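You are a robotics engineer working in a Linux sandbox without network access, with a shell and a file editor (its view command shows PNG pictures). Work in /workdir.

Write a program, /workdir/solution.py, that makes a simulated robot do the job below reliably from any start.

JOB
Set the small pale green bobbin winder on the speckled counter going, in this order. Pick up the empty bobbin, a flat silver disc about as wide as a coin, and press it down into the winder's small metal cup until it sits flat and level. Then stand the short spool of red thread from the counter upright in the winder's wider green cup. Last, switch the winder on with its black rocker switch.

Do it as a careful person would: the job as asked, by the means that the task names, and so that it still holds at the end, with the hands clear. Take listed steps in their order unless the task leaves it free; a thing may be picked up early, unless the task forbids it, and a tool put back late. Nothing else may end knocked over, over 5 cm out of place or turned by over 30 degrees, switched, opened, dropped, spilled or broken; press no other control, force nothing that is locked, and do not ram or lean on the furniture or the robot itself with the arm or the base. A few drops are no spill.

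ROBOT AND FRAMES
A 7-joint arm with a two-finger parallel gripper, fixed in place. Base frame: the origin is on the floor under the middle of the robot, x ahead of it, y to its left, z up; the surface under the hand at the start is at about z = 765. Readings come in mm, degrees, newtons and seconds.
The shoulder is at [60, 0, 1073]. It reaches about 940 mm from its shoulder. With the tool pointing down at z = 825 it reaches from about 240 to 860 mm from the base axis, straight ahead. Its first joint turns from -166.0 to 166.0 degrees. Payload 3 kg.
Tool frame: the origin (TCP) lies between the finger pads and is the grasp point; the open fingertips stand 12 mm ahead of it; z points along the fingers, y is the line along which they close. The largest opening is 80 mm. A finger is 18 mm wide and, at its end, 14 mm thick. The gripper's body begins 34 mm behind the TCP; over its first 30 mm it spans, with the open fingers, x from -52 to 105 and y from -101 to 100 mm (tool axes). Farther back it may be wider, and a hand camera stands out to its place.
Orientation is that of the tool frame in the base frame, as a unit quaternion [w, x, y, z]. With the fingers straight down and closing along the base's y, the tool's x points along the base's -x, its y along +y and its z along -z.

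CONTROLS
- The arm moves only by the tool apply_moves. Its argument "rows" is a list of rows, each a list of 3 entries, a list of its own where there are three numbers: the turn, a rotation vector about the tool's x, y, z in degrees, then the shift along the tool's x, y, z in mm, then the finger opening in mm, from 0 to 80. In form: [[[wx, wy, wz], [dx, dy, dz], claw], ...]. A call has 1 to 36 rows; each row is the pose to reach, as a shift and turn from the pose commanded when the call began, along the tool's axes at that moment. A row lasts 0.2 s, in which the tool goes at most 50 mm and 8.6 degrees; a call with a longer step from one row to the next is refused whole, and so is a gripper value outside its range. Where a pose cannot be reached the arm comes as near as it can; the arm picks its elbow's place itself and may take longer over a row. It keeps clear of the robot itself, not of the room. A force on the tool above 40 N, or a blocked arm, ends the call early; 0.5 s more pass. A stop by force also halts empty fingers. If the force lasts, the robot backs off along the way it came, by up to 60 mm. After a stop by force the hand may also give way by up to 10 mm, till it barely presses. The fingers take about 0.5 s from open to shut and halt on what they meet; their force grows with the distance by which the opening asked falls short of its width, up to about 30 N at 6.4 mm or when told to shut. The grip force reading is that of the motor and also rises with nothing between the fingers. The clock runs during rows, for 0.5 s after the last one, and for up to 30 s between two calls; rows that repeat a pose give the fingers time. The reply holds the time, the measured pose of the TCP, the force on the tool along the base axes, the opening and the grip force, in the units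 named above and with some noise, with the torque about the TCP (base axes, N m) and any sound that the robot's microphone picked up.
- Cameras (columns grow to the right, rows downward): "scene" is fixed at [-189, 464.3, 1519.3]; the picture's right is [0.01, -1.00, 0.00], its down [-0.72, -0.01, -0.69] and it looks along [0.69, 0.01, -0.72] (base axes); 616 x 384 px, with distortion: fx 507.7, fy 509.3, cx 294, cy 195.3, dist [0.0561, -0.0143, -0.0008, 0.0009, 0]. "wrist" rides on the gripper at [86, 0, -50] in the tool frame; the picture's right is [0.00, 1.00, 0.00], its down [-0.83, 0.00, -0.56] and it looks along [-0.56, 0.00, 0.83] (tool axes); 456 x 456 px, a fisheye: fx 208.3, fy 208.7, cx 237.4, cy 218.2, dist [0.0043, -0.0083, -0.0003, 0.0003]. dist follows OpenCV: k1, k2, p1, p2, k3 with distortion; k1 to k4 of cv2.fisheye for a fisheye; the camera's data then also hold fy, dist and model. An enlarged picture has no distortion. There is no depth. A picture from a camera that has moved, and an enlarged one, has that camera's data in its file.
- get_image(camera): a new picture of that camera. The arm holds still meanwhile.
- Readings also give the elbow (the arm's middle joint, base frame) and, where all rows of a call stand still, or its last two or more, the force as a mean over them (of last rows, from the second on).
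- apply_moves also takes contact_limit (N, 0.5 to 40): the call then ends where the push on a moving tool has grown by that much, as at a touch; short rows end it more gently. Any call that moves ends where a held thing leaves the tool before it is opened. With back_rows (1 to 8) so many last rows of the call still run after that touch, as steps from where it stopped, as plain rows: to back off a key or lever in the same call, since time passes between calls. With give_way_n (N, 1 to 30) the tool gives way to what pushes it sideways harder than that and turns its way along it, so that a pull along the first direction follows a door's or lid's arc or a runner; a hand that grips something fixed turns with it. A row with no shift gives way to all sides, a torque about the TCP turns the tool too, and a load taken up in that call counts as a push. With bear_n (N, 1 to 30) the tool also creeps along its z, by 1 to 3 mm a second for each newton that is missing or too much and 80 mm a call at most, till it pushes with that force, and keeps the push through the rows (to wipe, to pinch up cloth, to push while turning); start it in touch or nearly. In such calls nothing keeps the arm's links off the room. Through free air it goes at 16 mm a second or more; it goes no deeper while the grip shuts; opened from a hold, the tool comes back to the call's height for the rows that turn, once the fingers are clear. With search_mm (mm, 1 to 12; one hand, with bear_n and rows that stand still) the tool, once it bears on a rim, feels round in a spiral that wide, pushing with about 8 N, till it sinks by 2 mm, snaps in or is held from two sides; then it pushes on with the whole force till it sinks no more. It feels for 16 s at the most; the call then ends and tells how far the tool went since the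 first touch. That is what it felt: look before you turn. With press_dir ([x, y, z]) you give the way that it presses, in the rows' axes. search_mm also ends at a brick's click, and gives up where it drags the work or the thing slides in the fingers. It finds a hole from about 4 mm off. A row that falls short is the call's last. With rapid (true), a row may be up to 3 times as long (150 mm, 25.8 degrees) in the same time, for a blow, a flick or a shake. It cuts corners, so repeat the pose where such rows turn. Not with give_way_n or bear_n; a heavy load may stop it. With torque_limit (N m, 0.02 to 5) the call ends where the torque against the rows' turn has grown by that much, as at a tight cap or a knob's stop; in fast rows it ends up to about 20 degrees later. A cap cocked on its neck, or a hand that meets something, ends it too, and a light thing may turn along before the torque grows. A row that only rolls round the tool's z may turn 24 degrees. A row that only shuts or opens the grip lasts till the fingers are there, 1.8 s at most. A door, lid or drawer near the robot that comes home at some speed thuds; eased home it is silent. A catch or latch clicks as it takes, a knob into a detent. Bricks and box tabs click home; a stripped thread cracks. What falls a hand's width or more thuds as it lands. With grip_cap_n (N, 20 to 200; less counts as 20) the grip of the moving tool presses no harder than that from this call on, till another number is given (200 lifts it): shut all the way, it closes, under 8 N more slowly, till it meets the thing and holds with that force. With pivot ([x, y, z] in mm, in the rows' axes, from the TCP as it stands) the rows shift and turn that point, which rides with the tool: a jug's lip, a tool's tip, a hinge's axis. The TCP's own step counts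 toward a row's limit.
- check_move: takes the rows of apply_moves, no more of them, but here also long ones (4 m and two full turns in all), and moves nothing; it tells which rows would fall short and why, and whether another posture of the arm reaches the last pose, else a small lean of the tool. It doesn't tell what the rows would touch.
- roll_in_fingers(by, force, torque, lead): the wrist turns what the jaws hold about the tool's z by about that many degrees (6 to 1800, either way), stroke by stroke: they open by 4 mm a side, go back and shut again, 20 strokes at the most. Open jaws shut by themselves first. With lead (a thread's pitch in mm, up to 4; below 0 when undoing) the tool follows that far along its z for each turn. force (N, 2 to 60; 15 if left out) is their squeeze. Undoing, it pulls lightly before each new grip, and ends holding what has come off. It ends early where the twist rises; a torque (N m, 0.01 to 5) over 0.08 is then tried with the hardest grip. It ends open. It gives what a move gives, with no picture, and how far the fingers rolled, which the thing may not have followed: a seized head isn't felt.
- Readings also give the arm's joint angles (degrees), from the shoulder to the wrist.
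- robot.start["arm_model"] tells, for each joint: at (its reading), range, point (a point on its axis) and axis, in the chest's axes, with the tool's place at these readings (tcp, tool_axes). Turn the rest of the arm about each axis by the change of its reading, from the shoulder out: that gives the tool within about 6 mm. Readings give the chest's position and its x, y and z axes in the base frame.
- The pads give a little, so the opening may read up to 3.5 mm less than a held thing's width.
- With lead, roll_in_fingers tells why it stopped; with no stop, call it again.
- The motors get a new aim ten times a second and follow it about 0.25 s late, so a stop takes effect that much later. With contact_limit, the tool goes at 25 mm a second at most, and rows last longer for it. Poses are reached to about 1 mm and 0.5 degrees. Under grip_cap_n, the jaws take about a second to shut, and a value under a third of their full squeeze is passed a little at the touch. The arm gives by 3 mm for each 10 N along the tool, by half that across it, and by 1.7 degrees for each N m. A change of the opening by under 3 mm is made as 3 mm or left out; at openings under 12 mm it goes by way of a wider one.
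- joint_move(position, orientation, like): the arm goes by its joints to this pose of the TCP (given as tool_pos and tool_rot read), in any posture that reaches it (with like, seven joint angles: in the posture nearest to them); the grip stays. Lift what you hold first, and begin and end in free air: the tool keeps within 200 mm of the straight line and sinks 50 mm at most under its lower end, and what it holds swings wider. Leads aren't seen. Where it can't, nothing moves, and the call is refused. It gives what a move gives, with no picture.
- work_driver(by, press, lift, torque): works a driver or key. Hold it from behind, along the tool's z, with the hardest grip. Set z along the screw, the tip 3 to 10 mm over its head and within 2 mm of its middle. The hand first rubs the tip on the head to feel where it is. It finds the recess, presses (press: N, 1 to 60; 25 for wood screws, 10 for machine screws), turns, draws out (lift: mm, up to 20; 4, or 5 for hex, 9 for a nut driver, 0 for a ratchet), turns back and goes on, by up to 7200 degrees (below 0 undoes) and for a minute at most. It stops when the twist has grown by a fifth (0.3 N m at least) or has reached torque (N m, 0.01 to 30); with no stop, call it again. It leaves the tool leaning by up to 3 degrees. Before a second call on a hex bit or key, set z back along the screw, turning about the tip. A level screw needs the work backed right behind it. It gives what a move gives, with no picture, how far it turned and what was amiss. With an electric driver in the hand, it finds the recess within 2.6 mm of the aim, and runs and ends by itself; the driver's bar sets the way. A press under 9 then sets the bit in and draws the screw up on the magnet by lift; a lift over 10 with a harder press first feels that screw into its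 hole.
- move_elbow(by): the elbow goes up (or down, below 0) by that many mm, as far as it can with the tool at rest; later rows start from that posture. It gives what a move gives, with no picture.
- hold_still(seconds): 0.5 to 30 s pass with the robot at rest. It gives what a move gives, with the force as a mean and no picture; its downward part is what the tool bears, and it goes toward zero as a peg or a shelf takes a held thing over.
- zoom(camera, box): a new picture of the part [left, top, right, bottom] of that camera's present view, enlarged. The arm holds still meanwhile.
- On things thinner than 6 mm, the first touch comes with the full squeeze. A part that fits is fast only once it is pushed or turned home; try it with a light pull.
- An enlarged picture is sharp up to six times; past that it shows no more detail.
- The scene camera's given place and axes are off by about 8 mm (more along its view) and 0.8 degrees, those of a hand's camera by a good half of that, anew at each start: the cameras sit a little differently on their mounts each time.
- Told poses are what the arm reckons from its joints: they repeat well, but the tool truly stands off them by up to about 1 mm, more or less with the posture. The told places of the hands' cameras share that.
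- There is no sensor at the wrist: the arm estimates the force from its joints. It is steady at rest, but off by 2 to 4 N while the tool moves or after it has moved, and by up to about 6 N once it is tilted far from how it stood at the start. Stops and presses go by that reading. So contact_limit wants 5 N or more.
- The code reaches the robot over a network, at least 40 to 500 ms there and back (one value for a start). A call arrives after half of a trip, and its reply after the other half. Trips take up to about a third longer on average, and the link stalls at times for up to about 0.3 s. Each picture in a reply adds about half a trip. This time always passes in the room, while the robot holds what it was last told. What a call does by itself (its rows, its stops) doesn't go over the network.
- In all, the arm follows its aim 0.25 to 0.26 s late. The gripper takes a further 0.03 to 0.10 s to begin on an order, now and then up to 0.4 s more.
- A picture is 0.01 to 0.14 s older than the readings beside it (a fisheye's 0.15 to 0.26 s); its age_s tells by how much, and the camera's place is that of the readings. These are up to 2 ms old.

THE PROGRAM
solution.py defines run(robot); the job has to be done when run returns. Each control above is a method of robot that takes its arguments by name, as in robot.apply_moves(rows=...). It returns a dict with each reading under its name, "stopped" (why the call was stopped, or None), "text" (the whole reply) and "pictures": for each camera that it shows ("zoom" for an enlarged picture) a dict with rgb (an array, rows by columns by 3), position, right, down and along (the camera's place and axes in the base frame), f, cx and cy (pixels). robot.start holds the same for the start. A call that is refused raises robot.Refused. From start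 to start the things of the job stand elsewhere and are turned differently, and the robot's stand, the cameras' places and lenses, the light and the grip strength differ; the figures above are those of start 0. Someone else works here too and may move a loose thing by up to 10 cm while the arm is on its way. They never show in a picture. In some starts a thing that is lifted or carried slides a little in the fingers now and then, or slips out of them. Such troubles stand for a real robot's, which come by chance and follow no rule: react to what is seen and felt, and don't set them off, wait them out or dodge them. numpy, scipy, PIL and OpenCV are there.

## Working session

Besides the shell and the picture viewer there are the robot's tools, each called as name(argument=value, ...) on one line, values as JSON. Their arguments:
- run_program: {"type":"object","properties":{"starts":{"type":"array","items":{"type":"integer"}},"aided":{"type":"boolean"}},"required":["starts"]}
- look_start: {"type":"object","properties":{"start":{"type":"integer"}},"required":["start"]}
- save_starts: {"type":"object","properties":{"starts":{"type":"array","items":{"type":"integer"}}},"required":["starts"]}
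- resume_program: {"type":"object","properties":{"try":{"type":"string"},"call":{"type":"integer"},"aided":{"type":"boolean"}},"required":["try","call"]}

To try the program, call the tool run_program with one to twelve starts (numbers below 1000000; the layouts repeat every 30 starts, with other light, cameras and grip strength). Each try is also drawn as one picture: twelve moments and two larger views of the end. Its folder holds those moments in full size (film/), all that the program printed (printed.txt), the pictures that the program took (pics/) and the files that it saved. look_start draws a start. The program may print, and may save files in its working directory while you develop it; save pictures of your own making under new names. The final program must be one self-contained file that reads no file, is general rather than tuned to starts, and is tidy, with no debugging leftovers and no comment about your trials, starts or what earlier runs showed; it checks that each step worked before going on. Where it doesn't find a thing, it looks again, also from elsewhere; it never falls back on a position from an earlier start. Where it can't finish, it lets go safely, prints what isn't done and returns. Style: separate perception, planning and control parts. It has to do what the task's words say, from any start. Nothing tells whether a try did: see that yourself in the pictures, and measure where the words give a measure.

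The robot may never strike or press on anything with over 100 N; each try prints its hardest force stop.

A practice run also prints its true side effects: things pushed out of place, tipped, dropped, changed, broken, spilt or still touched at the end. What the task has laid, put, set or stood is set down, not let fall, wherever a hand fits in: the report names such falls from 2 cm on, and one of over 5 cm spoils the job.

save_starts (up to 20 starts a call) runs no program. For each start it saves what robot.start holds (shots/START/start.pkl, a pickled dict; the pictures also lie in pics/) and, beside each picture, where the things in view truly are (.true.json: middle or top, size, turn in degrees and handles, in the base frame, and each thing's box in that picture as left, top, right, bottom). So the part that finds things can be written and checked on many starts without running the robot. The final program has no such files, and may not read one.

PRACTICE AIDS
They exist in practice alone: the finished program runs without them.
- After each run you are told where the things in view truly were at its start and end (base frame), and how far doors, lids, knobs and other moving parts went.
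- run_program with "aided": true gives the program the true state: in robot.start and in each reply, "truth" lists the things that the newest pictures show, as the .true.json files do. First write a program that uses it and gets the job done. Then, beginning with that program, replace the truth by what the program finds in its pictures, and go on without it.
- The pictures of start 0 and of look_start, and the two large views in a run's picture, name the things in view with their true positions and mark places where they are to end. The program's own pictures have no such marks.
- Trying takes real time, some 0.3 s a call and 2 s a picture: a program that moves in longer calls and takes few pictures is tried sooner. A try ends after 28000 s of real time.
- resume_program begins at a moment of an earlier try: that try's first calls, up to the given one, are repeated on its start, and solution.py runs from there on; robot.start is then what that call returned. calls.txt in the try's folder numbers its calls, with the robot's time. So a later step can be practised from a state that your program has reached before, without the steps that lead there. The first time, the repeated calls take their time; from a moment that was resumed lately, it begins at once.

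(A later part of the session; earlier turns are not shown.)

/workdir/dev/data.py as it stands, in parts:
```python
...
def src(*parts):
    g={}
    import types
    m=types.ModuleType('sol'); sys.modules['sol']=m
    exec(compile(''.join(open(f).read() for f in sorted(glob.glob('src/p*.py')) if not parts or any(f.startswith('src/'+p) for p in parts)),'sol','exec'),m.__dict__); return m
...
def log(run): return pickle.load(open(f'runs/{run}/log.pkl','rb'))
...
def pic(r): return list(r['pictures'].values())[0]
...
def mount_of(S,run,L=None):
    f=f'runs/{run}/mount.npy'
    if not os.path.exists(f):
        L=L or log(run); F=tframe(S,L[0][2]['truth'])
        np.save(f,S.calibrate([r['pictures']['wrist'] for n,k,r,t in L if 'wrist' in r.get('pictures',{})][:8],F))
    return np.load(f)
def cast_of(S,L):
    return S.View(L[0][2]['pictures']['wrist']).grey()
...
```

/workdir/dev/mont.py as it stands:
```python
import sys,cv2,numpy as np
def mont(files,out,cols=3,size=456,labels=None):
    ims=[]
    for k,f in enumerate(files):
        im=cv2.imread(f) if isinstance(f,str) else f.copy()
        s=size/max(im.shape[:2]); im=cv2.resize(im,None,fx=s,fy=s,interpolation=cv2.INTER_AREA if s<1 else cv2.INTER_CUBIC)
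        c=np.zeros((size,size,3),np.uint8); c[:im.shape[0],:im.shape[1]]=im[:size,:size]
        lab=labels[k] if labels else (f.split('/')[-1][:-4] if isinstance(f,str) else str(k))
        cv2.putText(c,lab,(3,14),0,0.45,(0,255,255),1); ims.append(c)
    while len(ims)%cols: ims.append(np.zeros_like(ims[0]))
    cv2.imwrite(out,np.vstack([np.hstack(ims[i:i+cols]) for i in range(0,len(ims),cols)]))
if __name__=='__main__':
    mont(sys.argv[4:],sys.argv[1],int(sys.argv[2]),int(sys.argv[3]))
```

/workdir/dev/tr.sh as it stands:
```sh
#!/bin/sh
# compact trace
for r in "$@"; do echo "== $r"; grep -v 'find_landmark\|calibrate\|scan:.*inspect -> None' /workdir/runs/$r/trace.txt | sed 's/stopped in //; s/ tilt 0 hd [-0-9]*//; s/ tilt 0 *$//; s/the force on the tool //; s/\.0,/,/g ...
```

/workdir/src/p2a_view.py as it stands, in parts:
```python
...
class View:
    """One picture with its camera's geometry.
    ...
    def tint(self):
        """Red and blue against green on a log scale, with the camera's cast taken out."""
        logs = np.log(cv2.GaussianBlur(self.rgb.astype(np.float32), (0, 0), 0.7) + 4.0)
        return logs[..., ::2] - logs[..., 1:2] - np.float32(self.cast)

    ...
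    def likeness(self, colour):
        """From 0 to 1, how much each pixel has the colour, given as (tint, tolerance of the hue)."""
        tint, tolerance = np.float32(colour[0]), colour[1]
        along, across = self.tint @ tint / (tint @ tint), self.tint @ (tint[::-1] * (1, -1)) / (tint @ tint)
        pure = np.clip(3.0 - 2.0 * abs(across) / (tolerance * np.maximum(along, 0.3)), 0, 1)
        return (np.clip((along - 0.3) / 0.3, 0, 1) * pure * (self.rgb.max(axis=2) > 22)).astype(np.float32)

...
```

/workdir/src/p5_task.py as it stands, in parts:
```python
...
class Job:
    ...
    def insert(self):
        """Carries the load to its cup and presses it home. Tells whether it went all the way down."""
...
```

```bash
cd /workdir && dev/tr.sh 014_start94 014_start90 014_start102; cat dev/plantest.py; cat dev/data.py
```

```text
== 014_start94
 1.0 #3 survey.rough_winder -> frame [-27.5, -11.3, 0] 4.4 
 19.4 #16 survey.exact_winder -> frame [0.4, -1.4, 0] -0.0 
 21.6 #18 search:bobbin.inspect -> None 
 24.2 #29 scan:bobbin.inspect -> bobbin [-78.9, -74.3, 5.9] TRUE [-80, -72, 6]
 24.2 #29 search:bobbin.scan -> bobbin [-78.9, -74.3, 5.9] TRUE [-80, -72, 6]
 24.2 grasp -> None
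 24.2 #29 pick_up.elbow_swing -> [-13.46, 0.73, 25, 133.98, -14.42, 43.07, -98.11] (4s)
 36.8 grasp -> None
 36.8 #31 pick_up.elbow_swing -> [-13.46, 0.73, 25, 133.98, -14.42, 43.07, -98.11] (4s)
 43.4 grasp -> None
 43.4 #32 pick_up.elbow_swing -> [-13.46, 0.73, 25, 133.98, -14.42, 43.07, -98.11] (4s)
 49.9 grasp -> None
== 014_start90
 1.0 #3 survey.rough_winder -> frame [0.5, 20.6, 0] 0.6 
 20.0 #16 survey.exact_winder -> frame [1.6, 0.3, 0] -0.3 
 22.2 #18 search:bobbin.inspect -> None 
 24.8 #29 scan:bobbin.inspect -> bobbin [-7.1, -77.2, 5.9] TRUE [-10.1, -77, 6]
 24.8 #29 search:bobbin.scan -> bobbin [-7.1, -77.2, 5.9] TRUE [-10.1, -77, 6]
 24.8 grasp -> plan [-7.1, -75.7, 19.6] cost 4 yaw 450 pitch 20 top 270
 30.5 #32 pick_up.inspect -> bobbin [-7.1, -77.1, 5.9] TRUE [-10.1, -77, 6]
 38.2 #37 let_go.inspect -> None 
 38.2 #45 let_go.scan -> None 
 41.8 #47 search:bobbin.inspect -> None 
 44.3 #58 scan:bobbin.inspect -> bobbin [60.4, -122, 5.9] TRUE [57.8, -122.3, 6]
 44.3 #58 search:bobbin.scan -> bobbin [60.4, -122, 5.9] TRUE [57.8, -122.3, 6]
 44.3 grasp -> plan [60.9, -120.6, 19.6] cost 0 yaw 430 pitch 20 top 270
 49.9 #61 pick_up.inspect -> bobbin [60.2, -122.2, 5.9] TRUE [57.8, -122.3, 6]
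 55.8 #65 insert.load -> load[-6, -1.1, 12.2] lean 1.2 at [58.7, -122.7, 25.5] TRUE [57.8, -122.3, 26]
 55.8 #65 insert.insertion -> plan [40.7, 6.8, 65.3] cost 1 yaw 450 pitch 19 top 85 
 58.1 #67 insert.cup -> [39.6, 4.8, 50] 
 58.1 #68 insert.load -> load[-3.6, -0.6, 11.4] lean -2.0 at [39.2, -55.8, 73] TRUE [37.3, -56.5, 71] tilt 1 
 60.4 #70 insert.load -> load[-3.5, -0.1, 11.6] lean -3.8 at [39.1, 4.5, 71.3] TRUE [37.3, 2.9, 70] tilt 1 
 63.7 #72 stop: row 6: changed by as much as [38.6, 4.9, 66.2] w 18.3 []
 63.7 #72 touch dz 2.3 xy err [-0.8 0.9] joints [ 31. 52. 33. 90. -54. 34. -133.]
 64.7 #74 insert.load -> load[-2.5, 0, 12.9] lean -4.5 at [38.7, 6.1, 71.5] TRUE [36.6, 5, 70] tilt 1 
 64.7 #74 insert.insertion -> plan [39.6, 2, 64.7] cost 0 yaw 450 pitch 23 top 85 
 66.9 #76 insert.cup -> [39.8, 5.5, 50] 
 66.9 #77 insert.load -> load[-2.5, -0.2, 13] lean 3.3 at [38, -57.9, 72.3] TRUE [36.6, -58.6, 72] tilt 4 
 69.2 #79 insert.load -> load[-2.3, -0.1, 12.7] lean 3.5 at [39, 4.4, 72.4] TRUE [36.6, 3.6, 71] tilt 4 
 72.8 #81 stop: row 7: changed by as much as [38.3, 1.5, 65.8] w 18.3 []
 72.8 #81 touch dz 1.4 xy err [-1.6 0.6] joints [ 32. 50. 30. 94. -59. 28. -127.]
 72.8 #81 load:bobbin.insert -> True 
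 75.7 #84 let_go.inspect -> bobbin [38.2, 3.6, 51.9] TRUE [35.9, 2.9, 52]
 75.7 grasp -> plan [-134.8, -181.7, 31.6] cost 63 yaw 190 pitch 40 top 124
 75.7 #84 pick_up.elbow_swing -> None 
 89.5 #88 pick_up.inspect -> red spool [-129.9, -181.6, 22.9] tilt 3 hd 166 TRUE [-131.7, -183.1, 21]
 96.4 #92 insert.load -> load[-10, 0.5, 6.4] lean -1.4 at [-130, -182.5, 42.1] TRUE [-131, -183.8, 41]
 96.4 #92 insert.insertion -> plan [-34.3, 13.9, 75.4] cost 8 yaw 470 pitch 41 top 138 
106.8 #95 insert.cup -> [-33, 11.2, 58] 
106.8 #96 insert.load -> load[-15.5, -0.6, 4.1] lean -12.5 at [-12, -53.2, 92.8] TRUE [-15.7, -48.7, 93] tilt 1 
106.8 #96 insert.insertion -> None 
106.8 #96 load:spool.insert -> False 
106.8 #96 set_down.set_down -> plan [-8.7, -153.9, 36.7] cost 11 yaw 460 pitch 45 top 106 
109.9 #98 set_down.load -> load[-9.8, -0.4, 6.7] lean 5.1 at [-9.2, -156.7, 44.8] TRUE [-10.1, -157.6, 44] tilt 5 
109.9 #98 set_down.set_down -> plan [-8.7, -153.9, 32.7] cost 0 yaw 460 pitch 40 top 57 
111.7 #100 set_down.load -> load[-9.5, -0.4, 6.3] lean -0.4 at [-9.5, -157.6, 41.5] TRUE [-10.8, -158.3, 40]
116.3 #102 stop: row 12: changed by as much as [-9.8, -154.7, 33.3] w 27.6 []
116.3 #102 touch dz 1.0 xy err [-1.3 0.2] joints [ 32. 39. 31. 118. -132. 21. -57.]
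119.2 #105 let_go.inspect -> red spool [-8.9, -158.5, 21] TRUE [-10.8, -159.8, 21]
119.2 grasp -> plan [-8.6, -157.1, 31] cost 1 yaw 440 pitch 20 top 91
121.3 #108 pick_up.inspect -> red spool [-9.2, -159.3, 21] TRUE [-10.8, -159.8, 21]
127.2 #112 insert.load -> load[-3.5, -0.5, 8.6] lean 0.2 at [-9.8, -158.7, 41.8] TRUE [-11.5, -159, 41] tilt 1 
127.2 #112 insert.insertion -> plan [-32.6, 11.8, 73.2] cost 4 yaw 470 pitch 20 top 104 
129.9 #114 insert.cup -> [-33.8, 10.5, 58] 
129.9 #115 insert.load -> load[-3.1, -0.1, 9.1] lean -0.0 at [-13.2, -47.4, 94.5] TRUE [-15, -48, 94] tilt 1 
132.0 #117 insert.load -> load[-3.2, -0.1, 8.6] lean 0.0 at [-35.1, 9.5, 95.1] TRUE [-37, 9.2, 94] tilt 1 
135.0 #119 stop: row 5: changed by as much as [-34.9, 9.5, 88.6] w 26.1 []
135.0 #119 touch dz 15.4 xy err [-1.6 -0. ] joints [ 31. 57. 42. 85. -53. 37. -153.]
136.0 #121 insert.load -> load[-3.1, -0.1, 8.4] lean -0.1 at [-35.1, 9.5, 94.5] TRUE [-37, 9.2, 94] tilt 1 
136.0 #121 insert.insertion -> plan [-33.7, 10.6, 72.9] cost 3 yaw 470 pitch 20 top 104 
138.0 #123 insert.cup -> [-33.2, 10.9, 58] 
138.0 #124 insert.load -> load[-2.7, -0, 8.8] lean -0.2 at [-14, -47.9, 94.5] TRUE [-15.7, -48.7, 94] tilt 1 
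140.1 #126 insert.load -> load[-3.1, -0.4, 8.8] lean -0.3 at [-34.6, 9.3, 94.7] TRUE [-36.2, 8.5, 94] tilt 1 
144.6 #128 stop: row 13: changed by as much as [-33.5, 10.7, 74.1] w 25.8 []
144.6 #128 touch dz 0.8 xy err [-0.6 0.2] joints [ 32. 58. 40. 84. -54. 36. -152.]
144.6 #128 load:spool.insert -> True 
147.4 #131 let_go.inspect -> red spool [-33.6, 9.6, 64] TRUE [-36.2, 9.9, 64]
149.1 #133 both_seated.inspect -> bobbin [39.5, 2.9, 51.9] TRUE [35.9, 2.9, 52]
149.1 #134 both_seated.inspect -> red spool [-34.1, 10.1, 64] TRUE [-36.2, 9.9, 64]
149.1 #134 .both_seated -> True 
151.1 #135 switch_on.switch_press -> plan [1.6, -28, 66.4] cost 2 yaw 450 pitch 20 top 150 
154.6 #137 stop: row 7: changed by as much as [1, -29, 65.9] w 0.0 ['heard: click']
154.6 #137 touch dz 2.5 xy err [-1.2 -0.3] joints [ 33. 49. 33. 96. -58. 32. -124.]
157.6 #140 switch_on.lamp -> True 
== 014_start102
 1.1 #3 survey.rough_winder -> frame [2, -0.1, 0] -3.5 
 21.1 #16 survey.exact_winder -> frame [0.8, -0.7, 0] -0.1 
 21.1 #17 search:bobbin.inspect -> None 
 25.1 #28 scan:bobbin.inspect -> bobbin [-95.8, -392.8, 5.9] TRUE [-97.1, -391.7, 6]
 25.1 #28 search:bobbin.scan -> bobbin [-95.8, -392.8, 5.9] TRUE [-97.1, -391.7, 6]
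 25.1 grasp -> plan [-95.1, -391.5, 19.6] cost 0 yaw 420 pitch 20 top 270
 32.0 #31 pick_up.inspect -> bobbin [-96.9, -392.6, 5.9] TRUE [-97.1, -391.7, 6]
 38.5 #35 insert.load -> load[-6.1, 0.3, 12.2] lean -0.1 at [-96.2, -392.5, 26] TRUE [-96.4, -392.4, 25]
 38.5 #35 insert.insertion -> plan [38.5, 5.8, 65.4] cost 0 yaw 450 pitch 20 top 85 
 44.1 #37 insert.cup -> [38.7, 4.1, 50] 
 44.1 #38 insert.load -> load[-4.7, 0.5, 10.7] lean -0.1 at [39.3, -56.8, 74] TRUE [38.7, -57.9, 72]
 46.7 #40 insert.load -> load[-4.6, 0.6, 10.7] lean 0.0 at [39.1, 4.7, 71.7] TRUE [38, 3.6, 69]
 50.5 #42 stop: row 7: changed by as much as [37.7, 5, 66] w 18.5 []
 50.5 #42 touch dz 2.5 xy err [-0.1 0.5] joints [ 35. 47. 22. 96. -42. 25. -142.]
 51.6 #44 insert.load -> load[-4.1, 0.3, 11.5] lean -0.5 at [38.9, 5.2, 70.6] TRUE [38, 5, 69] tilt 2 
 51.6 #44 insert.insertion -> plan [38.4, 3.9, 64.1] cost 0 yaw 450 pitch 21 top 84 
 54.0 #46 insert.cup -> [38.8, 4.3, 50] 
 54.0 #47 insert.load -> load[-3.6, 0.4, 11.1] lean 0.8 at [38.9, -57, 71.7] TRUE [38.7, -57.9, 69] tilt 2 
 56.7 #49 insert.load -> load[-3.6, 0.1, 11] lean 0.7 at [39.1, 4.4, 71.2] TRUE [38.7, 2.9, 69] tilt 2 
 60.2 #51 stop: row 6: changed by as much as [38.7, 5, 66] w 18.5 []
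 60.2 #51 touch dz 2.6 xy err [0.9 0.9] joints [ 34. 47. 22. 96. -43. 24. -141.]
 61.4 #53 insert.load -> load[-3.6, 0.9, 11] lean -0.2 at [39.4, 4.6, 71.5] TRUE [38.7, 4.3, 69] tilt 1 
 61.4 #53 insert.insertion -> plan [37.9, 3.8, 63.4] cost 0 yaw 450 pitch 21 top 84 
 63.7 #55 insert.cup -> [38.7, 4.4, 50] 
 63.7 #56 insert.load -> load[-3.6, 0.1, 11] lean -0.4 at [38, -57.1, 71.7] TRUE [37.3, -57.9, 69] tilt 1 
 66.4 #58 insert.load -> load[-3.2, 0.4, 11.3] lean 1.1 at [39.4, 5, 71.8] TRUE [38.7, 4.3, 70] tilt 2 
 70.3 #60 stop: row 7: changed by as much as [38.8, 4.6, 66] w 18.5 []
 70.3 #60 touch dz 2.5 xy err [1.3 0.6] joints [ 34. 47. 22. 96. -44. 24. -140.]
 71.4 #62 insert.load -> load[-3.5, 0.5, 11] lean 0.6 at [39, 3.9, 71.2] TRUE [38.7, 2.9, 69] tilt 1 
 71.4 #62 insert.insertion -> plan [38.2, 3.8, 63.3] cost 0 yaw 450 pitch 20 top 84 
 73.9 #64 insert.cup -> [38.5, 4.4, 50] 
 73.9 #65 insert.load -> load[-3.4, 0.3, 11.3] lean 0.5 at [38.6, -57.4, 71.4] TRUE [38, -58.6, 69] tilt 1 
 76.8 #67 insert.load -> load[-3.5, 0.4, 11.1] lean 0.5 at [38.7, 4.5, 72] TRUE [38, 3.6, 70] tilt 1 
 80.6 #69 stop: row 7: changed by as much as [38.6, 5, 66] w 18.5 []
 80.6 #69 touch dz 2.5 xy err [1.2 0.5] joints [ 33. 47. 23. 95. -44. 26. -141.]
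 81.8 #71 insert.load -> load[-3.2, 0, 11.1] lean 0.5 at [38.5, 5.3, 71.1] TRUE [38, 3.6, 69] tilt 1 
 81.8 #71 insert.insertion -> plan [38.5, 3.8, 63.4] cost 0 yaw 450 pitch 20 top 84 
 84.3 #73 insert.cup -> [38.8, 4.5, 50] 
 84.3 #74 insert.load -> load[-3.2, 0.5, 11.1] lean -0.1 at [39.1, -57, 71.6] TRUE [38.7, -57.9, 69] tilt 2 
 87.1 #76 insert.load -> load[-3.3, 0.3, 11] lean 0.0 at [38.9, 5.2, 71.8] TRUE [38.7, 4.3, 69] tilt 2 
 91.0 #78 stop: row 7: changed by as much as [38.9, 5.2, 65.8] w 18.5 []
 91.0 #78 touch dz 2.5 xy err [1.2 0.6] joints [ 33. 47. 24. 95. -44. 26. -141.]
 92.1 #80 insert.load -> load[-3.2, 0.2, 10.7] lean -0.0 at [39.1, 5.7, 72.1] TRUE [38.7, 4.3, 69] tilt 2 
 92.1 #80 load:bobbin.insert -> False (6s)
 92.1 #80 set_down.set_down -> plan [25.6, -155.4, 17] cost 2 yaw 440 pitch 20 top 84 
 95.7 #82 set_down.load -> load[-3, 0.4, 10.7] lean -0.5 at [26.9, -153.3, 25.2] TRUE [26, -154.1, 22] tilt 1 
100.4 #84 stop: row 11: changed by as much as [25.6, -154.2, 19.9] w 18.5 []
100.4 #84 touch dz 2.9 xy err [0.9 0.8] joints [ 46. 33. 8. 124. -66. 10. -100.]
103.4 #87 let_go.inspect -> bobbin [26.5, -155.3, 5.9] TRUE [25.3, -154.8, 6]
103.4 grasp -> plan [27, -153.8, 19.6] cost 0 yaw 430 pitch 20 top 78
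105.4 #90 pick_up.inspect -> bobbin [25.7, -155.1, 5.9] TRUE [25.3, -154.8, 6]
111.9 #94 insert.load -> load[-7.3, 0.4, 11.2] lean 1.0 at [25.8, -155.4, 25.5] TRUE [25.3, -154.8, 26]
111.9 #94 insert.insertion -> plan [38.3, 7.8, 64.8] cost 1 yaw 450 pitch 19 top 85 
114.7 #96 insert.cup -> [38.4, 4.3, 50] 
114.7 #97 insert.load -> load[-7.4, -0.2, 11.3] lean -0.1 at [38.5, -56.3, 72] TRUE [38, -55.8, 72] tilt 1 
117.5 #99 insert.load -> load[-5.7, 0.6, 10.1] lean -1.5 at [39.8, 6.9, 73.3] TRUE [39.4, 6.4, 71] tilt 1 
121.5 #101 stop: row 7: changed by as much as [38.3, 8.3, 64.8] w 18.7 []
121.5 #101 touch dz 1.5 xy err [1.5 0.9] joints [ 31. 49. 26. 93. -45. 28. -141.]
121.5 #101 load:bobbin.insert -> True 
124.5 #104 let_go.inspect -> bobbin [38.9, 4.8, 51.9] TRUE [38, 5, 52]
124.5 grasp -> plan [165.2, -105, 31.6] cost 36 yaw 360 pitch 40 top 123
124.5 #104 pick_up.elbow_swing -> None 
129.8 #107 pick_up.inspect -> red spool [159.6, -105.9, 21] TRUE [160.3, -106, 21]
137.2 #111 insert.load -> load[-8.3, -0.4, 4.9] lean -0.8 at [160.2, -104.4, 41.5] TRUE [160.3, -104.6, 41]
137.2 #111 insert.insertion -> plan [-34.8, 12.5, 73.2] cost 6 yaw 460 pitch 41 top 104 
141.6 #113 insert.cup -> [-33.9, 9.5, 58] 
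141.6 #114 insert.load -> load[-19.2, 0.4, -4.4] lean -34.8 at [-20.3, -64.2, 94.5] TRUE [-23.5, -49.4, 94] tilt 1 
141.6 #114 insert.insertion -> None 
141.6 #114 load:spool.insert -> False 
141.6 #114 set_down.set_down -> plan [-9.1, -155.6, 13.9] cost 11 yaw 280 pitch -15 top 104 
149.7 #117 set_down.load -> load[-8.9, -0.8, 4.9] lean -55.7 at [-9.5, -144.3, 31.5] TRUE [-10.1, -144.9, 30] tilt 55 
149.7 #117 set_down.set_down -> plan [-9.1, -155.6, 30.7] cost 5 yaw 260 pitch 40 top 51 
153.2 #119 set_down.load -> load[-8.9, -0.7, 4.8] lean -0.3 at [-7.6, -151, 40.9] TRUE [-8.7, -152, 40]
158.0 #121 stop: row 12: changed by as much as [-9, -154.5, 31.1] w 26.2 []
158.0 #121 touch dz 0.6 xy err [0.8 0.6] joints [56. 52. 1. 80. 14. 86. 17.]
161.0 #124 let_go.inspect -> red spool [-7.6, -150.5, 21] TRUE [-8.7, -152, 21]
161.0 grasp -> plan [-7.1, -149.1, 31] cost 2 yaw 430 pitch 20 top 89
168.6 #128 pick_up.inspect -> red spool [-8.2, -153.1, 21] TRUE [-8.7, -152, 21]
175.6 #132 insert.load -> load[-5.6, 0.6, 8.6] lean 0.2 at [-8, -153, 41.4] TRUE [-8, -152.7, 41]
175.6 #132 insert.insertion -> plan [-35.2, 11.5, 73.9] cost 4 yaw 470 pitch 20 top 105 
178.4 #134 insert.cup -> [-33.9, 9.3, 58] 
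178.4 #135 insert.load -> load[-6, 0.5, 8.1] lean 0.1 at [-12.3, -48.4, 95.6] TRUE [-12.9, -47.3, 95]
180.9 #137 insert.load -> load[-6, 0.5, 8.2] lean 0.3 at [-33.5, 10.6, 95.3] TRUE [-34.8, 11.4, 95]
185.7 #139 stop: row 13: changed by as much as [-35.1, 13.2, 74.1] w 27.4 []
185.7 #139 touch dz 0.3 xy err [1.1 0.8] joints [ 33. 52. 31. 89. -41. 28. -161.]
185.7 #139 load:spool.insert -> True 
188.7 #142 let_go.inspect -> red spool [-33.6, 10.6, 64] TRUE [-34.8, 11.4, 64]
190.8 #144 both_seated.inspect -> bobbin [39.4, 4.1, 51.9] TRUE [38, 5, 52]
190.8 #145 both_seated.inspect -> red spool [-34.3, 10.8, 64] TRUE [-34.8, 11.4, 64]
190.8 #145 .both_seated -> True 
193.2 #146 switch_on.switch_press -> plan [1.1, -29.5, 66.4] cost 0 yaw 450 pitch 20 top 150 
196.7 #148 stop: row 6: changed by as much as [1.6, -28.4, 65.8] w 0.0 ['heard: click']
196.7 #148 touch dz 2.4 xy err [1.1 0.4] joints [ 36. 43. 22. 102. -47. 23. -134.]
200.0 #151 switch_on.lamp -> True 
import sys; sys.path.insert(0,'dev')
from data import *
S=src('p0','p1','p3'); UP=S.UP
np.set_printoptions(precision=0,suppress=True,linewidth=200)
class A: pass
def setup(k):
    s=shot(k); F=tframe(S,s['truth']); w=S.World(F); w.place_appliances(F.to_base((-157.5,-101,0)),F.to_base((215,-61,0)))
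    w.things[S.TEAL_SPOOL]=S.Thing(S.TEAL_SPOOL,F.to_base((70,-250,21)),UP)
    w.things[S.BOBBIN]=S.Thing(S.BOBBIN,S.at_height(s['truth'][0]['centre'],770.85),UP); w.things[S.SPOOL]=S.Thing(S.SPOOL,np.array(s['truth'][2]['centre']),UP)
    a=A(); a.joints=np.array(s['joint angles']); a.pose=S.Pose(np.array(s['tool_pos']),180.); a.width=80
    P=S.Planner(a,S.ArmModel(s),w); return F,w,a,P
def go(a,P,path):
    st=S.steps_through([a.pose,*path],12,5); a.joints,fore,room=P.model.follow(a.joints,st); a.pose=path[-1]
    sol=P.world.solids(S.BOBBIN,S.SPOOL); a.mingap=min(getattr(a,'mingap',99),S.gap(S.HAND_BALLS,st,sol).min()); a.minfore=min(getattr(a,'minfore',99),*((x.distance(fore[...,:3])-fore[...,3]).min() for x in sol)); return room
def survey(F,a,P):
    for p,y,pt in(((20,-270,345),-180,10),((20,-250,345),-90,0),((20,-210,345),0,20),((20,-200,170),-70,10),((22,-68,150),0,20),((20,-300,270),0,20)):
        p=F.to_base(p); r=P.route(S.Pose(p,P.facing_winder(p,y),pt))
        if r is None: print('survey no route',y); continue
        go(a,P,r)
def transfer(F,w,a,P,kind,verbose=True):
    out=[]
    for it in range(4):
        th=w.things[kind]; a.width=2*kind.radius+22; t=time.time(); g=P.grasp(th)
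        if g is None or g.cost>=30:
            p=F.to_base((35,-190,210)); hub=S.Pose(p,P.facing_winder(p,-60),10); j=P.elbow_swing(hub,lambda Q:Q.grasp(th),g.cost-12 if g else np.inf)
            out.append('c%s'%(g and round(g.cost)))
            if j is not None: go(a,P,P.route(hub)); a.joints=j; g=P.grasp(th); out.append('SWING%d c%d'%(j[2],g.cost))
        if not g: return out+['NOGRASP']
        top=max(p.p[2] for p in g.route)-765; go(a,P,g.route+[g.pose]); load=th.seen_from(g.pose); a.width=2*kind.radius; go(a,P,[g.pose.shifted(UP*20)])
        out.append('G%d/%d top%d j3=%d %.1fs'%(g.pose.yaw-F.yaw,g.pose.pitch,top,a.joints[2],time.time()-t)); t=time.time()
        i=P.insertion(load)
        if i:
            top=max(p.p[2] for p in i.route)-765; go(a,P,i.route+[i.pose]); w.things[kind]=load.carried_by(i.pose); go(a,P,[i.pose.shifted(UP*55)])
            return out+['I%d top%d j3=%d %.1fs'%(i.pose.yaw-F.yaw,top,a.joints[2],time.time()-t)]
        d=P.set_down(load)
        if not d: return out+['NODOWN']
        go(a,P,d.route+[d.pose]); th=load.carried_by(d.pose); go(a,P,[d.pose.shifted(UP*55)])
        if th.tilt<30: th=S.Thing(kind,S.at_height(th.centre,765+kind.height/2),UP)
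        w.things[kind]=th; out.append('D%s %d/%d tilt%d %.1fs'%(F.to_local(d.pose.p)[:2],d.pose.yaw-F.yaw,d.pose.pitch,th.tilt,time.time()-t))
    return out+['LOOP']
if __name__=='__main__':
  for k in map(int,sys.argv[1:]):
    F,w,a,P=setup(k); survey(F,a,P); o=[]
    for kind in(S.BOBBIN,S.SPOOL): o+=[str(F.to_local(w.things[kind].centre)[:2])]+transfer(F,w,a,P,kind)
    a.width=0; sw=P.switch_press(); print(k,*o,'SW',sw and '%d/%d'%(sw.pose.yaw-F.yaw,sw.pose.pitch),'GAP %.0f %.0f'%(a.mingap,a.minfore),flush=True)
import pickle,json,glob,sys,time,numpy as np,cv2
sys.path.insert(0,'dev')
from mont import mont
def src(*parts):
    g={}
    import types
    m=types.ModuleType('sol'); sys.modules['sol']=m
    exec(compile(''.join(open(f).read() for f in sorted(glob.glob('src/p*.py')) if not parts or any(f.startswith('src/'+p) for p in parts)),'sol','exec'),m.__dict__); return m
def shot(k):
    s=pickle.load(open(f'shots/{k}/start.pkl','rb')); s['truth']=json.load(open(f'shots/{k}/pics/000_scene.true.json'))['things']; return s
def log(run): return pickle.load(open(f'runs/{run}/log.pkl','rb'))
RUNS=['006_start21']+['007_start%d'%k for k in(0,1,2,3,4,5,6,8)]
def tframe(S,tr):
    seat=tr[1]; return S.Frame(np.array(seat['top'])-S.turn(S.UP*seat['yaw'])@[38,5,0],seat['yaw'])
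def pic(r): return list(r['pictures'].values())[0]
import os
def mount_of(S,run,L=None):
    f=f'runs/{run}/mount.npy'
    if not os.path.exists(f):
        L=L or log(run); F=tframe(S,L[0][2]['truth'])
        np.save(f,S.calibrate([r['pictures']['wrist'] for n,k,r,t in L if 'wrist' in r.get('pictures',{})][:8],F))
    return np.load(f)
def cast_of(S,L):
    return S.View(L[0][2]['pictures']['wrist']).grey()
def overlay(v,pts,centre=None,half=None,size=400):
    """pts: (rings,N,3)"""
    im=v.rgb[...,::-1].copy(); u0=np.zeros(2); k=size/456
    if centre is not None:
        h=half*v.scale(centre); u0=v.project(centre)-h; k=size/(2*h)
    im=cv2.warpAffine(im,np.array([[k,0,-k*u0[0]],[0,k,-k*u0[1]]]),(size,size),flags=cv2.INTER_CUBIC)
    for u in ((v.project(pts.reshape(-1,3))-u0)*k): cv2.circle(im,(int(u[0]*16),int(u[1]*16)),16,(0,255,255),-1,cv2.LINE_AA,4)
    return im
```

```bash
cd /workdir && cat > /tmp/a.py <<'E'
import sys; sys.path.insert(0,'dev')
from data import *
L=log('014_start94')
for i,(n,k,r,t) in enumerate(L):
    if i>=28: print(i,n,k if n=='joint_move' else '',r['joint angles'],r['tool_pos'],r['elbow'])
L=log('013_start94')
for i,(n,k,r,t) in enumerate(L):
    if n!='zoom' and n!='get_image':print(i,n,k if n!='apply_moves' else '',r['joint angles'],r['tool_pos'],r['elbow'])
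E
python /tmp/a.py; cat dev/exp_swivel.py; cat dev/heldtest.py; cat dev/pick.py
```

```text
def swivel(M,j,pose,amount):
    for _ in range(int(abs(amount)/3)):
        tcp,tool,points,axes=M.forward(j); J=np.vstack([np.cross(axes,tcp-points).T/1000,axes.T]); n=np.linalg.svd(J)[2][-1]
        n=n*np.sign(n[2]) ; j=M.follow(j+n/np.abs(n).max()*3*np.sign(amount),[pose])[0]
    return j
def run(robot):
    np.set_printoptions(precision=1,suppress=True,linewidth=200)
    job=Job(robot); arm=job.arm; M=job.planner.model; t=robot.start['truth']
    F=Frame(np.array(t[1]['top'])-turn(UP*t[1]['yaw'])@[38,5,0],t[1]['yaw'])
    def go(p,yaw,pitch):
        g=Pose(F.to_base(p),job.planner.facing_winder(F.to_base(p),yaw),pitch); pred=M.follow(arm.joints,arm.pose.steps_to(g,25,10))[0]
        arm.follow([g]); print('go',p,arm.joints,'pred',pred,arm.reading['time_s'])
    job.world.winder=F
    go((20,-250,345),-90,0); go((20,-200,200),-70,10)
    for am in(36,-72,36):
        like=swivel(M,arm.joints,arm.pose,am)
        r=robot.joint_move(position=arm.reading['tool_pos'],orientation=arm.reading['tool_rot'],like=like.tolist()); arm.reading=r; print(am,like,'->',arm.joints,r['time_s'],F.to_local(arm.position),r['stopped'],r['text'][-150:].replace('\n','|')); arm.adopt_reading()
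        go((30,-100,150),-70,10); go((20,-200,200),-70,10)
    for by in(-30,-30,100):
        r=robot.move_elbow(by=by); arm.reading=r; print('elbow',by,arm.joints,r['elbow'],r['time_s'],F.to_local(arm.position),r['text'][-150:].replace('\n','|'))
import sys; sys.path.insert(0,'dev')
from data import *
S=src('p0','p1','p2a','p2b','p2c')
from scipy.spatial.transform import Rotation
def pose_of(r,yaw0=0):
    ax=Rotation.from_quat(np.roll(r['tool_rot'],-1)).as_matrix(); yaw=S.heading(ax[:,1])+90
    return S.Pose(np.array(r['tool_pos']),yaw,float(np.degrees(np.arctan2(ax[:,2]@S.level(yaw),-ax[2,2]))))
ims=[];labs=[]
for run in RUNS:
    L=log(run); mount=mount_of(S,run,L); cast=cast_of(S,L); pose=None; held=None
    for i,(n,k,r,t) in enumerate(L):
        if 'tool_pos' in r: pose=pose_of(r)
        if n=='zoom' and t in('bobbin_grasp','bobbin_lift','bobbin_over','bobbin_in'):
            v=S.View(pic(r),mount,cast); tr=r['truth'][0]
            if t=='bobbin_grasp': held=S.Thing(S.BOBBIN,np.array([*tr['centre'][:2],765+5.85]),S.UP).seen_from(pose)
            exp=held.carried_by(pose); t0=time.time()
            got=S.held_thing(v,pose,exp)
            if got is None: print(run,t,None); got=exp
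            print(run,t,'pitch %.0f'%pose.pitch,((got.centre-exp.centre)@S.turn(S.UP*pose.yaw)).round(1),'lean %.1f'%got.lean(pose.yaw),'true',((tr['centre']-exp.centre)@S.turn(S.UP*pose.yaw)).round(1),tr['tilt'],'%.1fs'%(time.time()-t0))
            if t in('bobbin_lift','bobbin_over'):
                ims.append(overlay(v,S.circles(got.centre,got.axis,S.FLANGES,24),exp.centre,20,330)); labs.append(run[4:]+t[6:])
mont(ims,'m0.png',5,330,labs)
import sys; sys.path.insert(0,'dev')
from data import *
L=log(sys.argv[1]); idx=[int(x) for x in sys.argv[4:]]
mont([pic(L[i][2])['rgb'][...,::-1].copy() for i in idx],'m0.png',int(sys.argv[2]),int(sys.argv[3]),['%d %s'%(i,L[i][3].split('/')[-1]) for i in idx])Traceback (most recent call last):
  File "/tmp/a.py", line 5, in <module>
    if i>=28: print(i,n,k if n=='joint_move' else '',r['joint angles'],r['tool_pos'],r['elbow'])
                                                     ~^^^^^^^^^^^^^^^^
KeyError: 'joint angles'
```

```bash
cd /workdir && cat > /tmp/a.py <<'E'
import sys; sys.path.insert(0,'dev')
from data import *
L=log('014_start94')
for i,(n,k,r,t) in enumerate(L):
    if i>=16 and 'joint angles' in r: print(i,n,np.round(k['like']) if n=='joint_move' else '',r['joint angles'],r['tool_pos'],r['elbow'])
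E
python /tmp/a.py; cat runs/013_start94/printed.txt
```

```text
17 apply_moves  [16.5, 21.1, -7.6, 122.4, -2.4, 16.9, -167.8] [690.5, 98.0, 915.0] [245.1, 43.0, 1337.9]
19 apply_moves  [22.6, -30.1, -8.7, 160.0, -18.0, 31.5, -151.7] [458.3, 99.7, 1035.2] [-16.9, -44.9, 1387.2]
30 apply_moves  [12.6, 0.8, -1.1, 133.9, -13.6, 43.1, -98.6] [568.9, 85.0, 974.8] [144.9, 16.9, 1388.1]
31 joint_move [-13.   1.  25. 134. -14.  43. -98.] [12.6, 0.8, -1.1, 133.9, -13.6, 43.0, -98.7] [568.8, 85.2, 974.9] [144.9, 16.9, 1388.1]
32 joint_move [-13.   1.  25. 134. -14.  43. -98.] [12.6, 0.8, -1.1, 133.9, -13.6, 43.0, -98.7] [568.8, 85.2, 974.8] [144.9, 16.9, 1388.1]
33 joint_move [-13.   1.  25. 134. -14.  43. -98.] [12.6, 0.8, -1.1, 133.9, -13.6, 43.0, -98.7] [568.8, 85.2, 974.9] [144.9, 16.9, 1388.1]
34 apply_moves  [22.3, -30.2, -8.4, 160.2, -17.8, 31.2, -152.0] [458.1, 99.5, 1035.2] [-17.2, -45.0, 1387.0]
go (20, -250, 345) [ 34.3 -17.6 -20.  130.6  -6.3  66.2 -72.4] pred [ 35.6 -17.8 -21.1 130.7  -6.9  66.2 -71.8] 3.2
go (20, -200, 200) [ 34.3   1.9 -20.7 133.9 -13.5  44.4 -86.6] pred [ 35.3   1.7 -21.7 134.  -13.5  44.  -86.8] 4.9
36 [ -1.7   1.6  15.3 134.  -14.9  44.3 -85.7] -> [  7.9   1.9   5.8 133.9 -14.7  44.4 -85.7] 6.8 [  19.8 -200.   198.6] None 9, -14.7, 44.4, -85.7]|elbow: [150.0, 20.9, 1385.9]|chest position: [0.0, 0.0, 1072.8]|chest axes: [[1.0, 0.0, 0.0], [0.0, 1.0, 0.0], [0.0, 0.0, 1.0]]
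go (30, -100, 150) [  6.4  20.8   4.1 115.3 -16.6  43.8 -87.5] pred [  6.5  20.7   4.  115.5 -16.6  43.3 -87.7] 8.2
go (20, -200, 200) [  7.4   1.7   6.3 133.9 -14.7  44.5 -85.7] pred [  7.5   1.6   6.1 134.  -14.6  44.2 -86. ] 9.7
-72 [ 79.2   3.8 -65.7 134.2  -9.5  43.5 -89.6] -> [ 72.4   3.6 -58.9 133.7 -10.2  44.4 -89. ] 12.4 [  20.1 -199.7  199.8] None 7, -10.2, 44.4, -89.0]|elbow: [146.1, 38.1, 1385.9]|chest position: [0.0, 0.0, 1072.8]|chest axes: [[1.0, 0.0, 0.0], [0.0, 1.0, 0.0], [0.0, 0.0, 1.0]]
go (30, -100, 150) [  55.1   29.1  -47.   115.8   16.4   42.9 -109.5] pred [  54.7   29.2  -46.6  115.5   15.9   43.2 -109.3] 13.9
go (20, -200, 200) [ 74.9   2.9 -61.4 134.5 -10.6  43.1 -88.6] pred [ 78.4   3.7 -65.  134.2  -9.6  43.5 -89.5] 15.3
36 [ 38.9   1.7 -25.4 134.  -13.3  44.  -86.9] -> [ 57.2   1.8 -43.7 134.5 -12.4  43.4 -87.3] 17.3 [  19.8 -200.8  200. ] None 5, -12.4, 43.4, -87.3]|elbow: [146.1, 27.8, 1387.0]|chest position: [0.0, 0.0, 1072.8]|chest axes: [[1.0, 0.0, 0.0], [0.0, 1.0, 0.0], [0.0, 0.0, 1.0]]
go (30, -100, 150) [  45.4   25.4  -36.6  115.7    7.2   42.2 -103.4] pred [  46.8   25.8  -38.1  115.8    8.4   42.3 -104.4] 18.8
go (20, -200, 200) [ 55.8   2.2 -42.3 134.1 -12.4  43.7 -87.3] pred [ 58.    2.2 -44.5 134.1 -12.2  43.9 -87.7] 20.2
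elbow -30 [  99.3   25.1  -86.5  133.6   21.3   45.6 -111.5] [118.9, 150.2, 1357.1] 22.2 [  19.6 -199.6  199.8] -111.5]|elbow: [118.9, 150.2, 1357.1]|chest position: [0.0, 0.2, 1072.8]|chest axes: [[1.0, 0.0001, 0.0], [-0.0001, 1.0, -0.0001], [0.0, 0.0001, 1.0]]
elbow -30 [  99.8   36.5  -88.3  132.3   35.3   50.6 -121.2] [108.8, 201.1, 1326.1] 23.4 [  19.9 -199.6  199.9] 50.6, -121.2]|elbow: [108.8, 201.1, 1326.1]|chest position: [0.0, -0.1, 1072.8]|chest axes: [[1.0, 0.0, 0.0], [0.0, 1.0, 0.0002], [0.0, -0.0002, 1.0]]
elbow 100 [ 95.   10.8 -81.7 134.3   0.9  43.  -96.9] [135.1, 77.9, 1380.9] 24.9 [  20.5 -199.5  200. ] roached as far as the arm can: row 1|chest position: [0.0, -0.1, 1072.8]|chest axes: [[1.0, -0.0001, 0.0], [0.0001, 1.0, 0.0001], [0.0, -0.0001, 1.0]]
```

```bash
cd /workdir && python dev/pick.py 014_start102 3 456 111 114 117 && cp m0.png m1.png && python dev/pick.py 014_start90 3 456 92 96 98 && python -c "
import cv2,numpy as np
cv2.imwrite('m0.png',np.vstack([cv2.imread('m1.png'),cv2.imread('m0.png')]))"
```

```text
(no output)
```

View /workdir/m0.png

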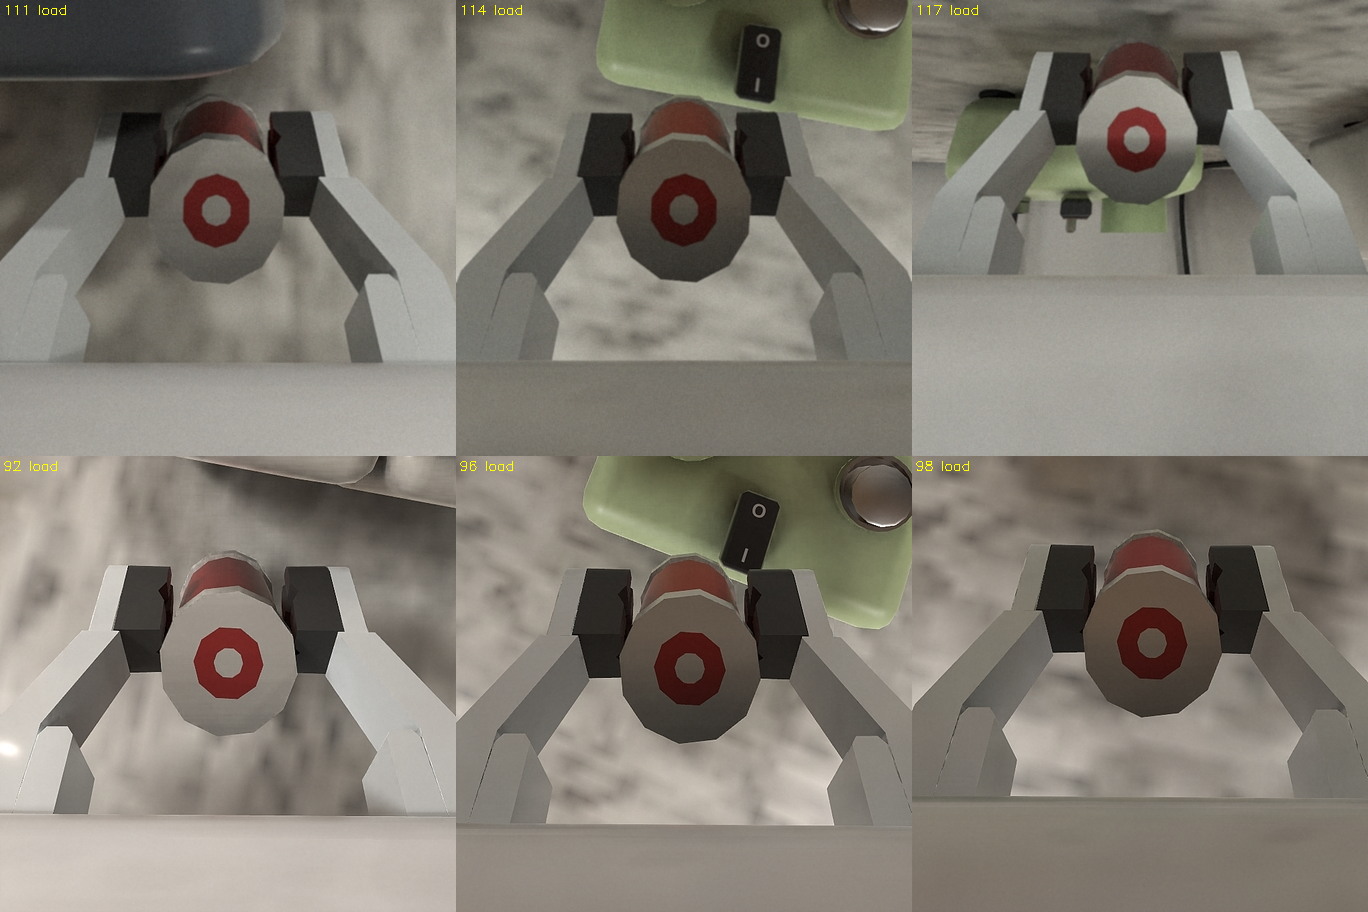

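```bash
cd /workdir && cat > /tmp/a.py <<'E'
import sys; sys.path.insert(0,'dev')
from data import *
S=src('p0','p1','p2a','p2b','p2c')
ims=[]
for run,idx in(('014_start102',(111,114,117)),('014_start90',(92,96,98))):
    L=log(run); cast=cast_of(S,L); print(cast)
    for i in idx:
        v=S.View(pic(L[i][2]),mount_of(S,run),cast); m=v.likeness(S.RED); ims.append(cv2.cvtColor((m*255).astype(np.uint8),cv2.COLOR_GRAY2BGR))
        for p in((228,125),(228,190),(228,260),(180,215),(228,400)): print(i,p,v.rgb[p[1],p[0]],v.tint[p[1]-2:p[1]+3,p[0]-2:p[0]+3].mean(axis=(0,1)).round(2),end=' | ')
        print()
mont(ims,'m0.png',3,400,['']*6)
E
python /tmp/a.py
```

```text
[ 0.02235174 -0.06781769]
111 (228, 125) [75 41 38] [ 0.58 -0.  ] | 111 (228, 190) [89 31 28] [0.99 0.02] | 111 (228, 260) [82 80 72] [ 0.   -0.01] | 111 (180, 215) [101  99  91] [ 0.04 -0.01] | 111 (228, 400) [166 165 157] [-0.01  0.03] | 
114 (228, 125) [93 48 38] [ 0.59 -0.16] | 114 (228, 190) [63 16 13] [ 1.14 -0.08] | 114 (228, 260) [53 52 46] [ 0.02 -0.03] | 114 (180, 215) [73 66 59] [ 0.05 -0.06] | 114 (228, 400) [120 115 107] [ 0.01 -0.01] | 
117 (228, 125) [111  54  50] [0.54 0.02] | 117 (228, 190) [72 71 64] [-0.01 -0.01] | 117 (228, 260) [145 140 133] [-0.01  0.01] | 117 (180, 215) [148 145 136] [0.   0.01] | 117 (228, 400) [167 167 159] [-0.01  0.02] | 
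[ 0.04427099 -0.05885959]
92 (228, 125) [105  57  53] [ 0.53 -0.01] | 92 (228, 190) [118  44  40] [ 0.77 -0.01] | 92 (228, 260) [126 120 112] [-0.   -0.01] | 92 (180, 215) [140 132 124] [ 0.01 -0.01] | 92 (228, 400) [204 195 186] [-0.    0.02] | 
96 (228, 125) [103  54  42] [ 0.57 -0.16] | 96 (228, 190) [73 22 18] [ 1.08 -0.09] | 96 (228, 260) [63 60 53] [ 0.01 -0.05] | 96 (180, 215) [80 74 64] [ 0.05 -0.06] | 96 (228, 400) [145 137 128] [ 0.01 -0.01] | 
98 (228, 125) [94 78 63] [ 0.13 -0.13] | 98 (228, 190) [82 70 60] [ 0.17 -0.09] | 98 (228, 260) [53 47 40] [ 0.03 -0.04] | 98 (180, 215) [74 66 57] [ 0.07 -0.08] | 98 (228, 400) [126 118 108] [ 0.02 -0.03] | 
```

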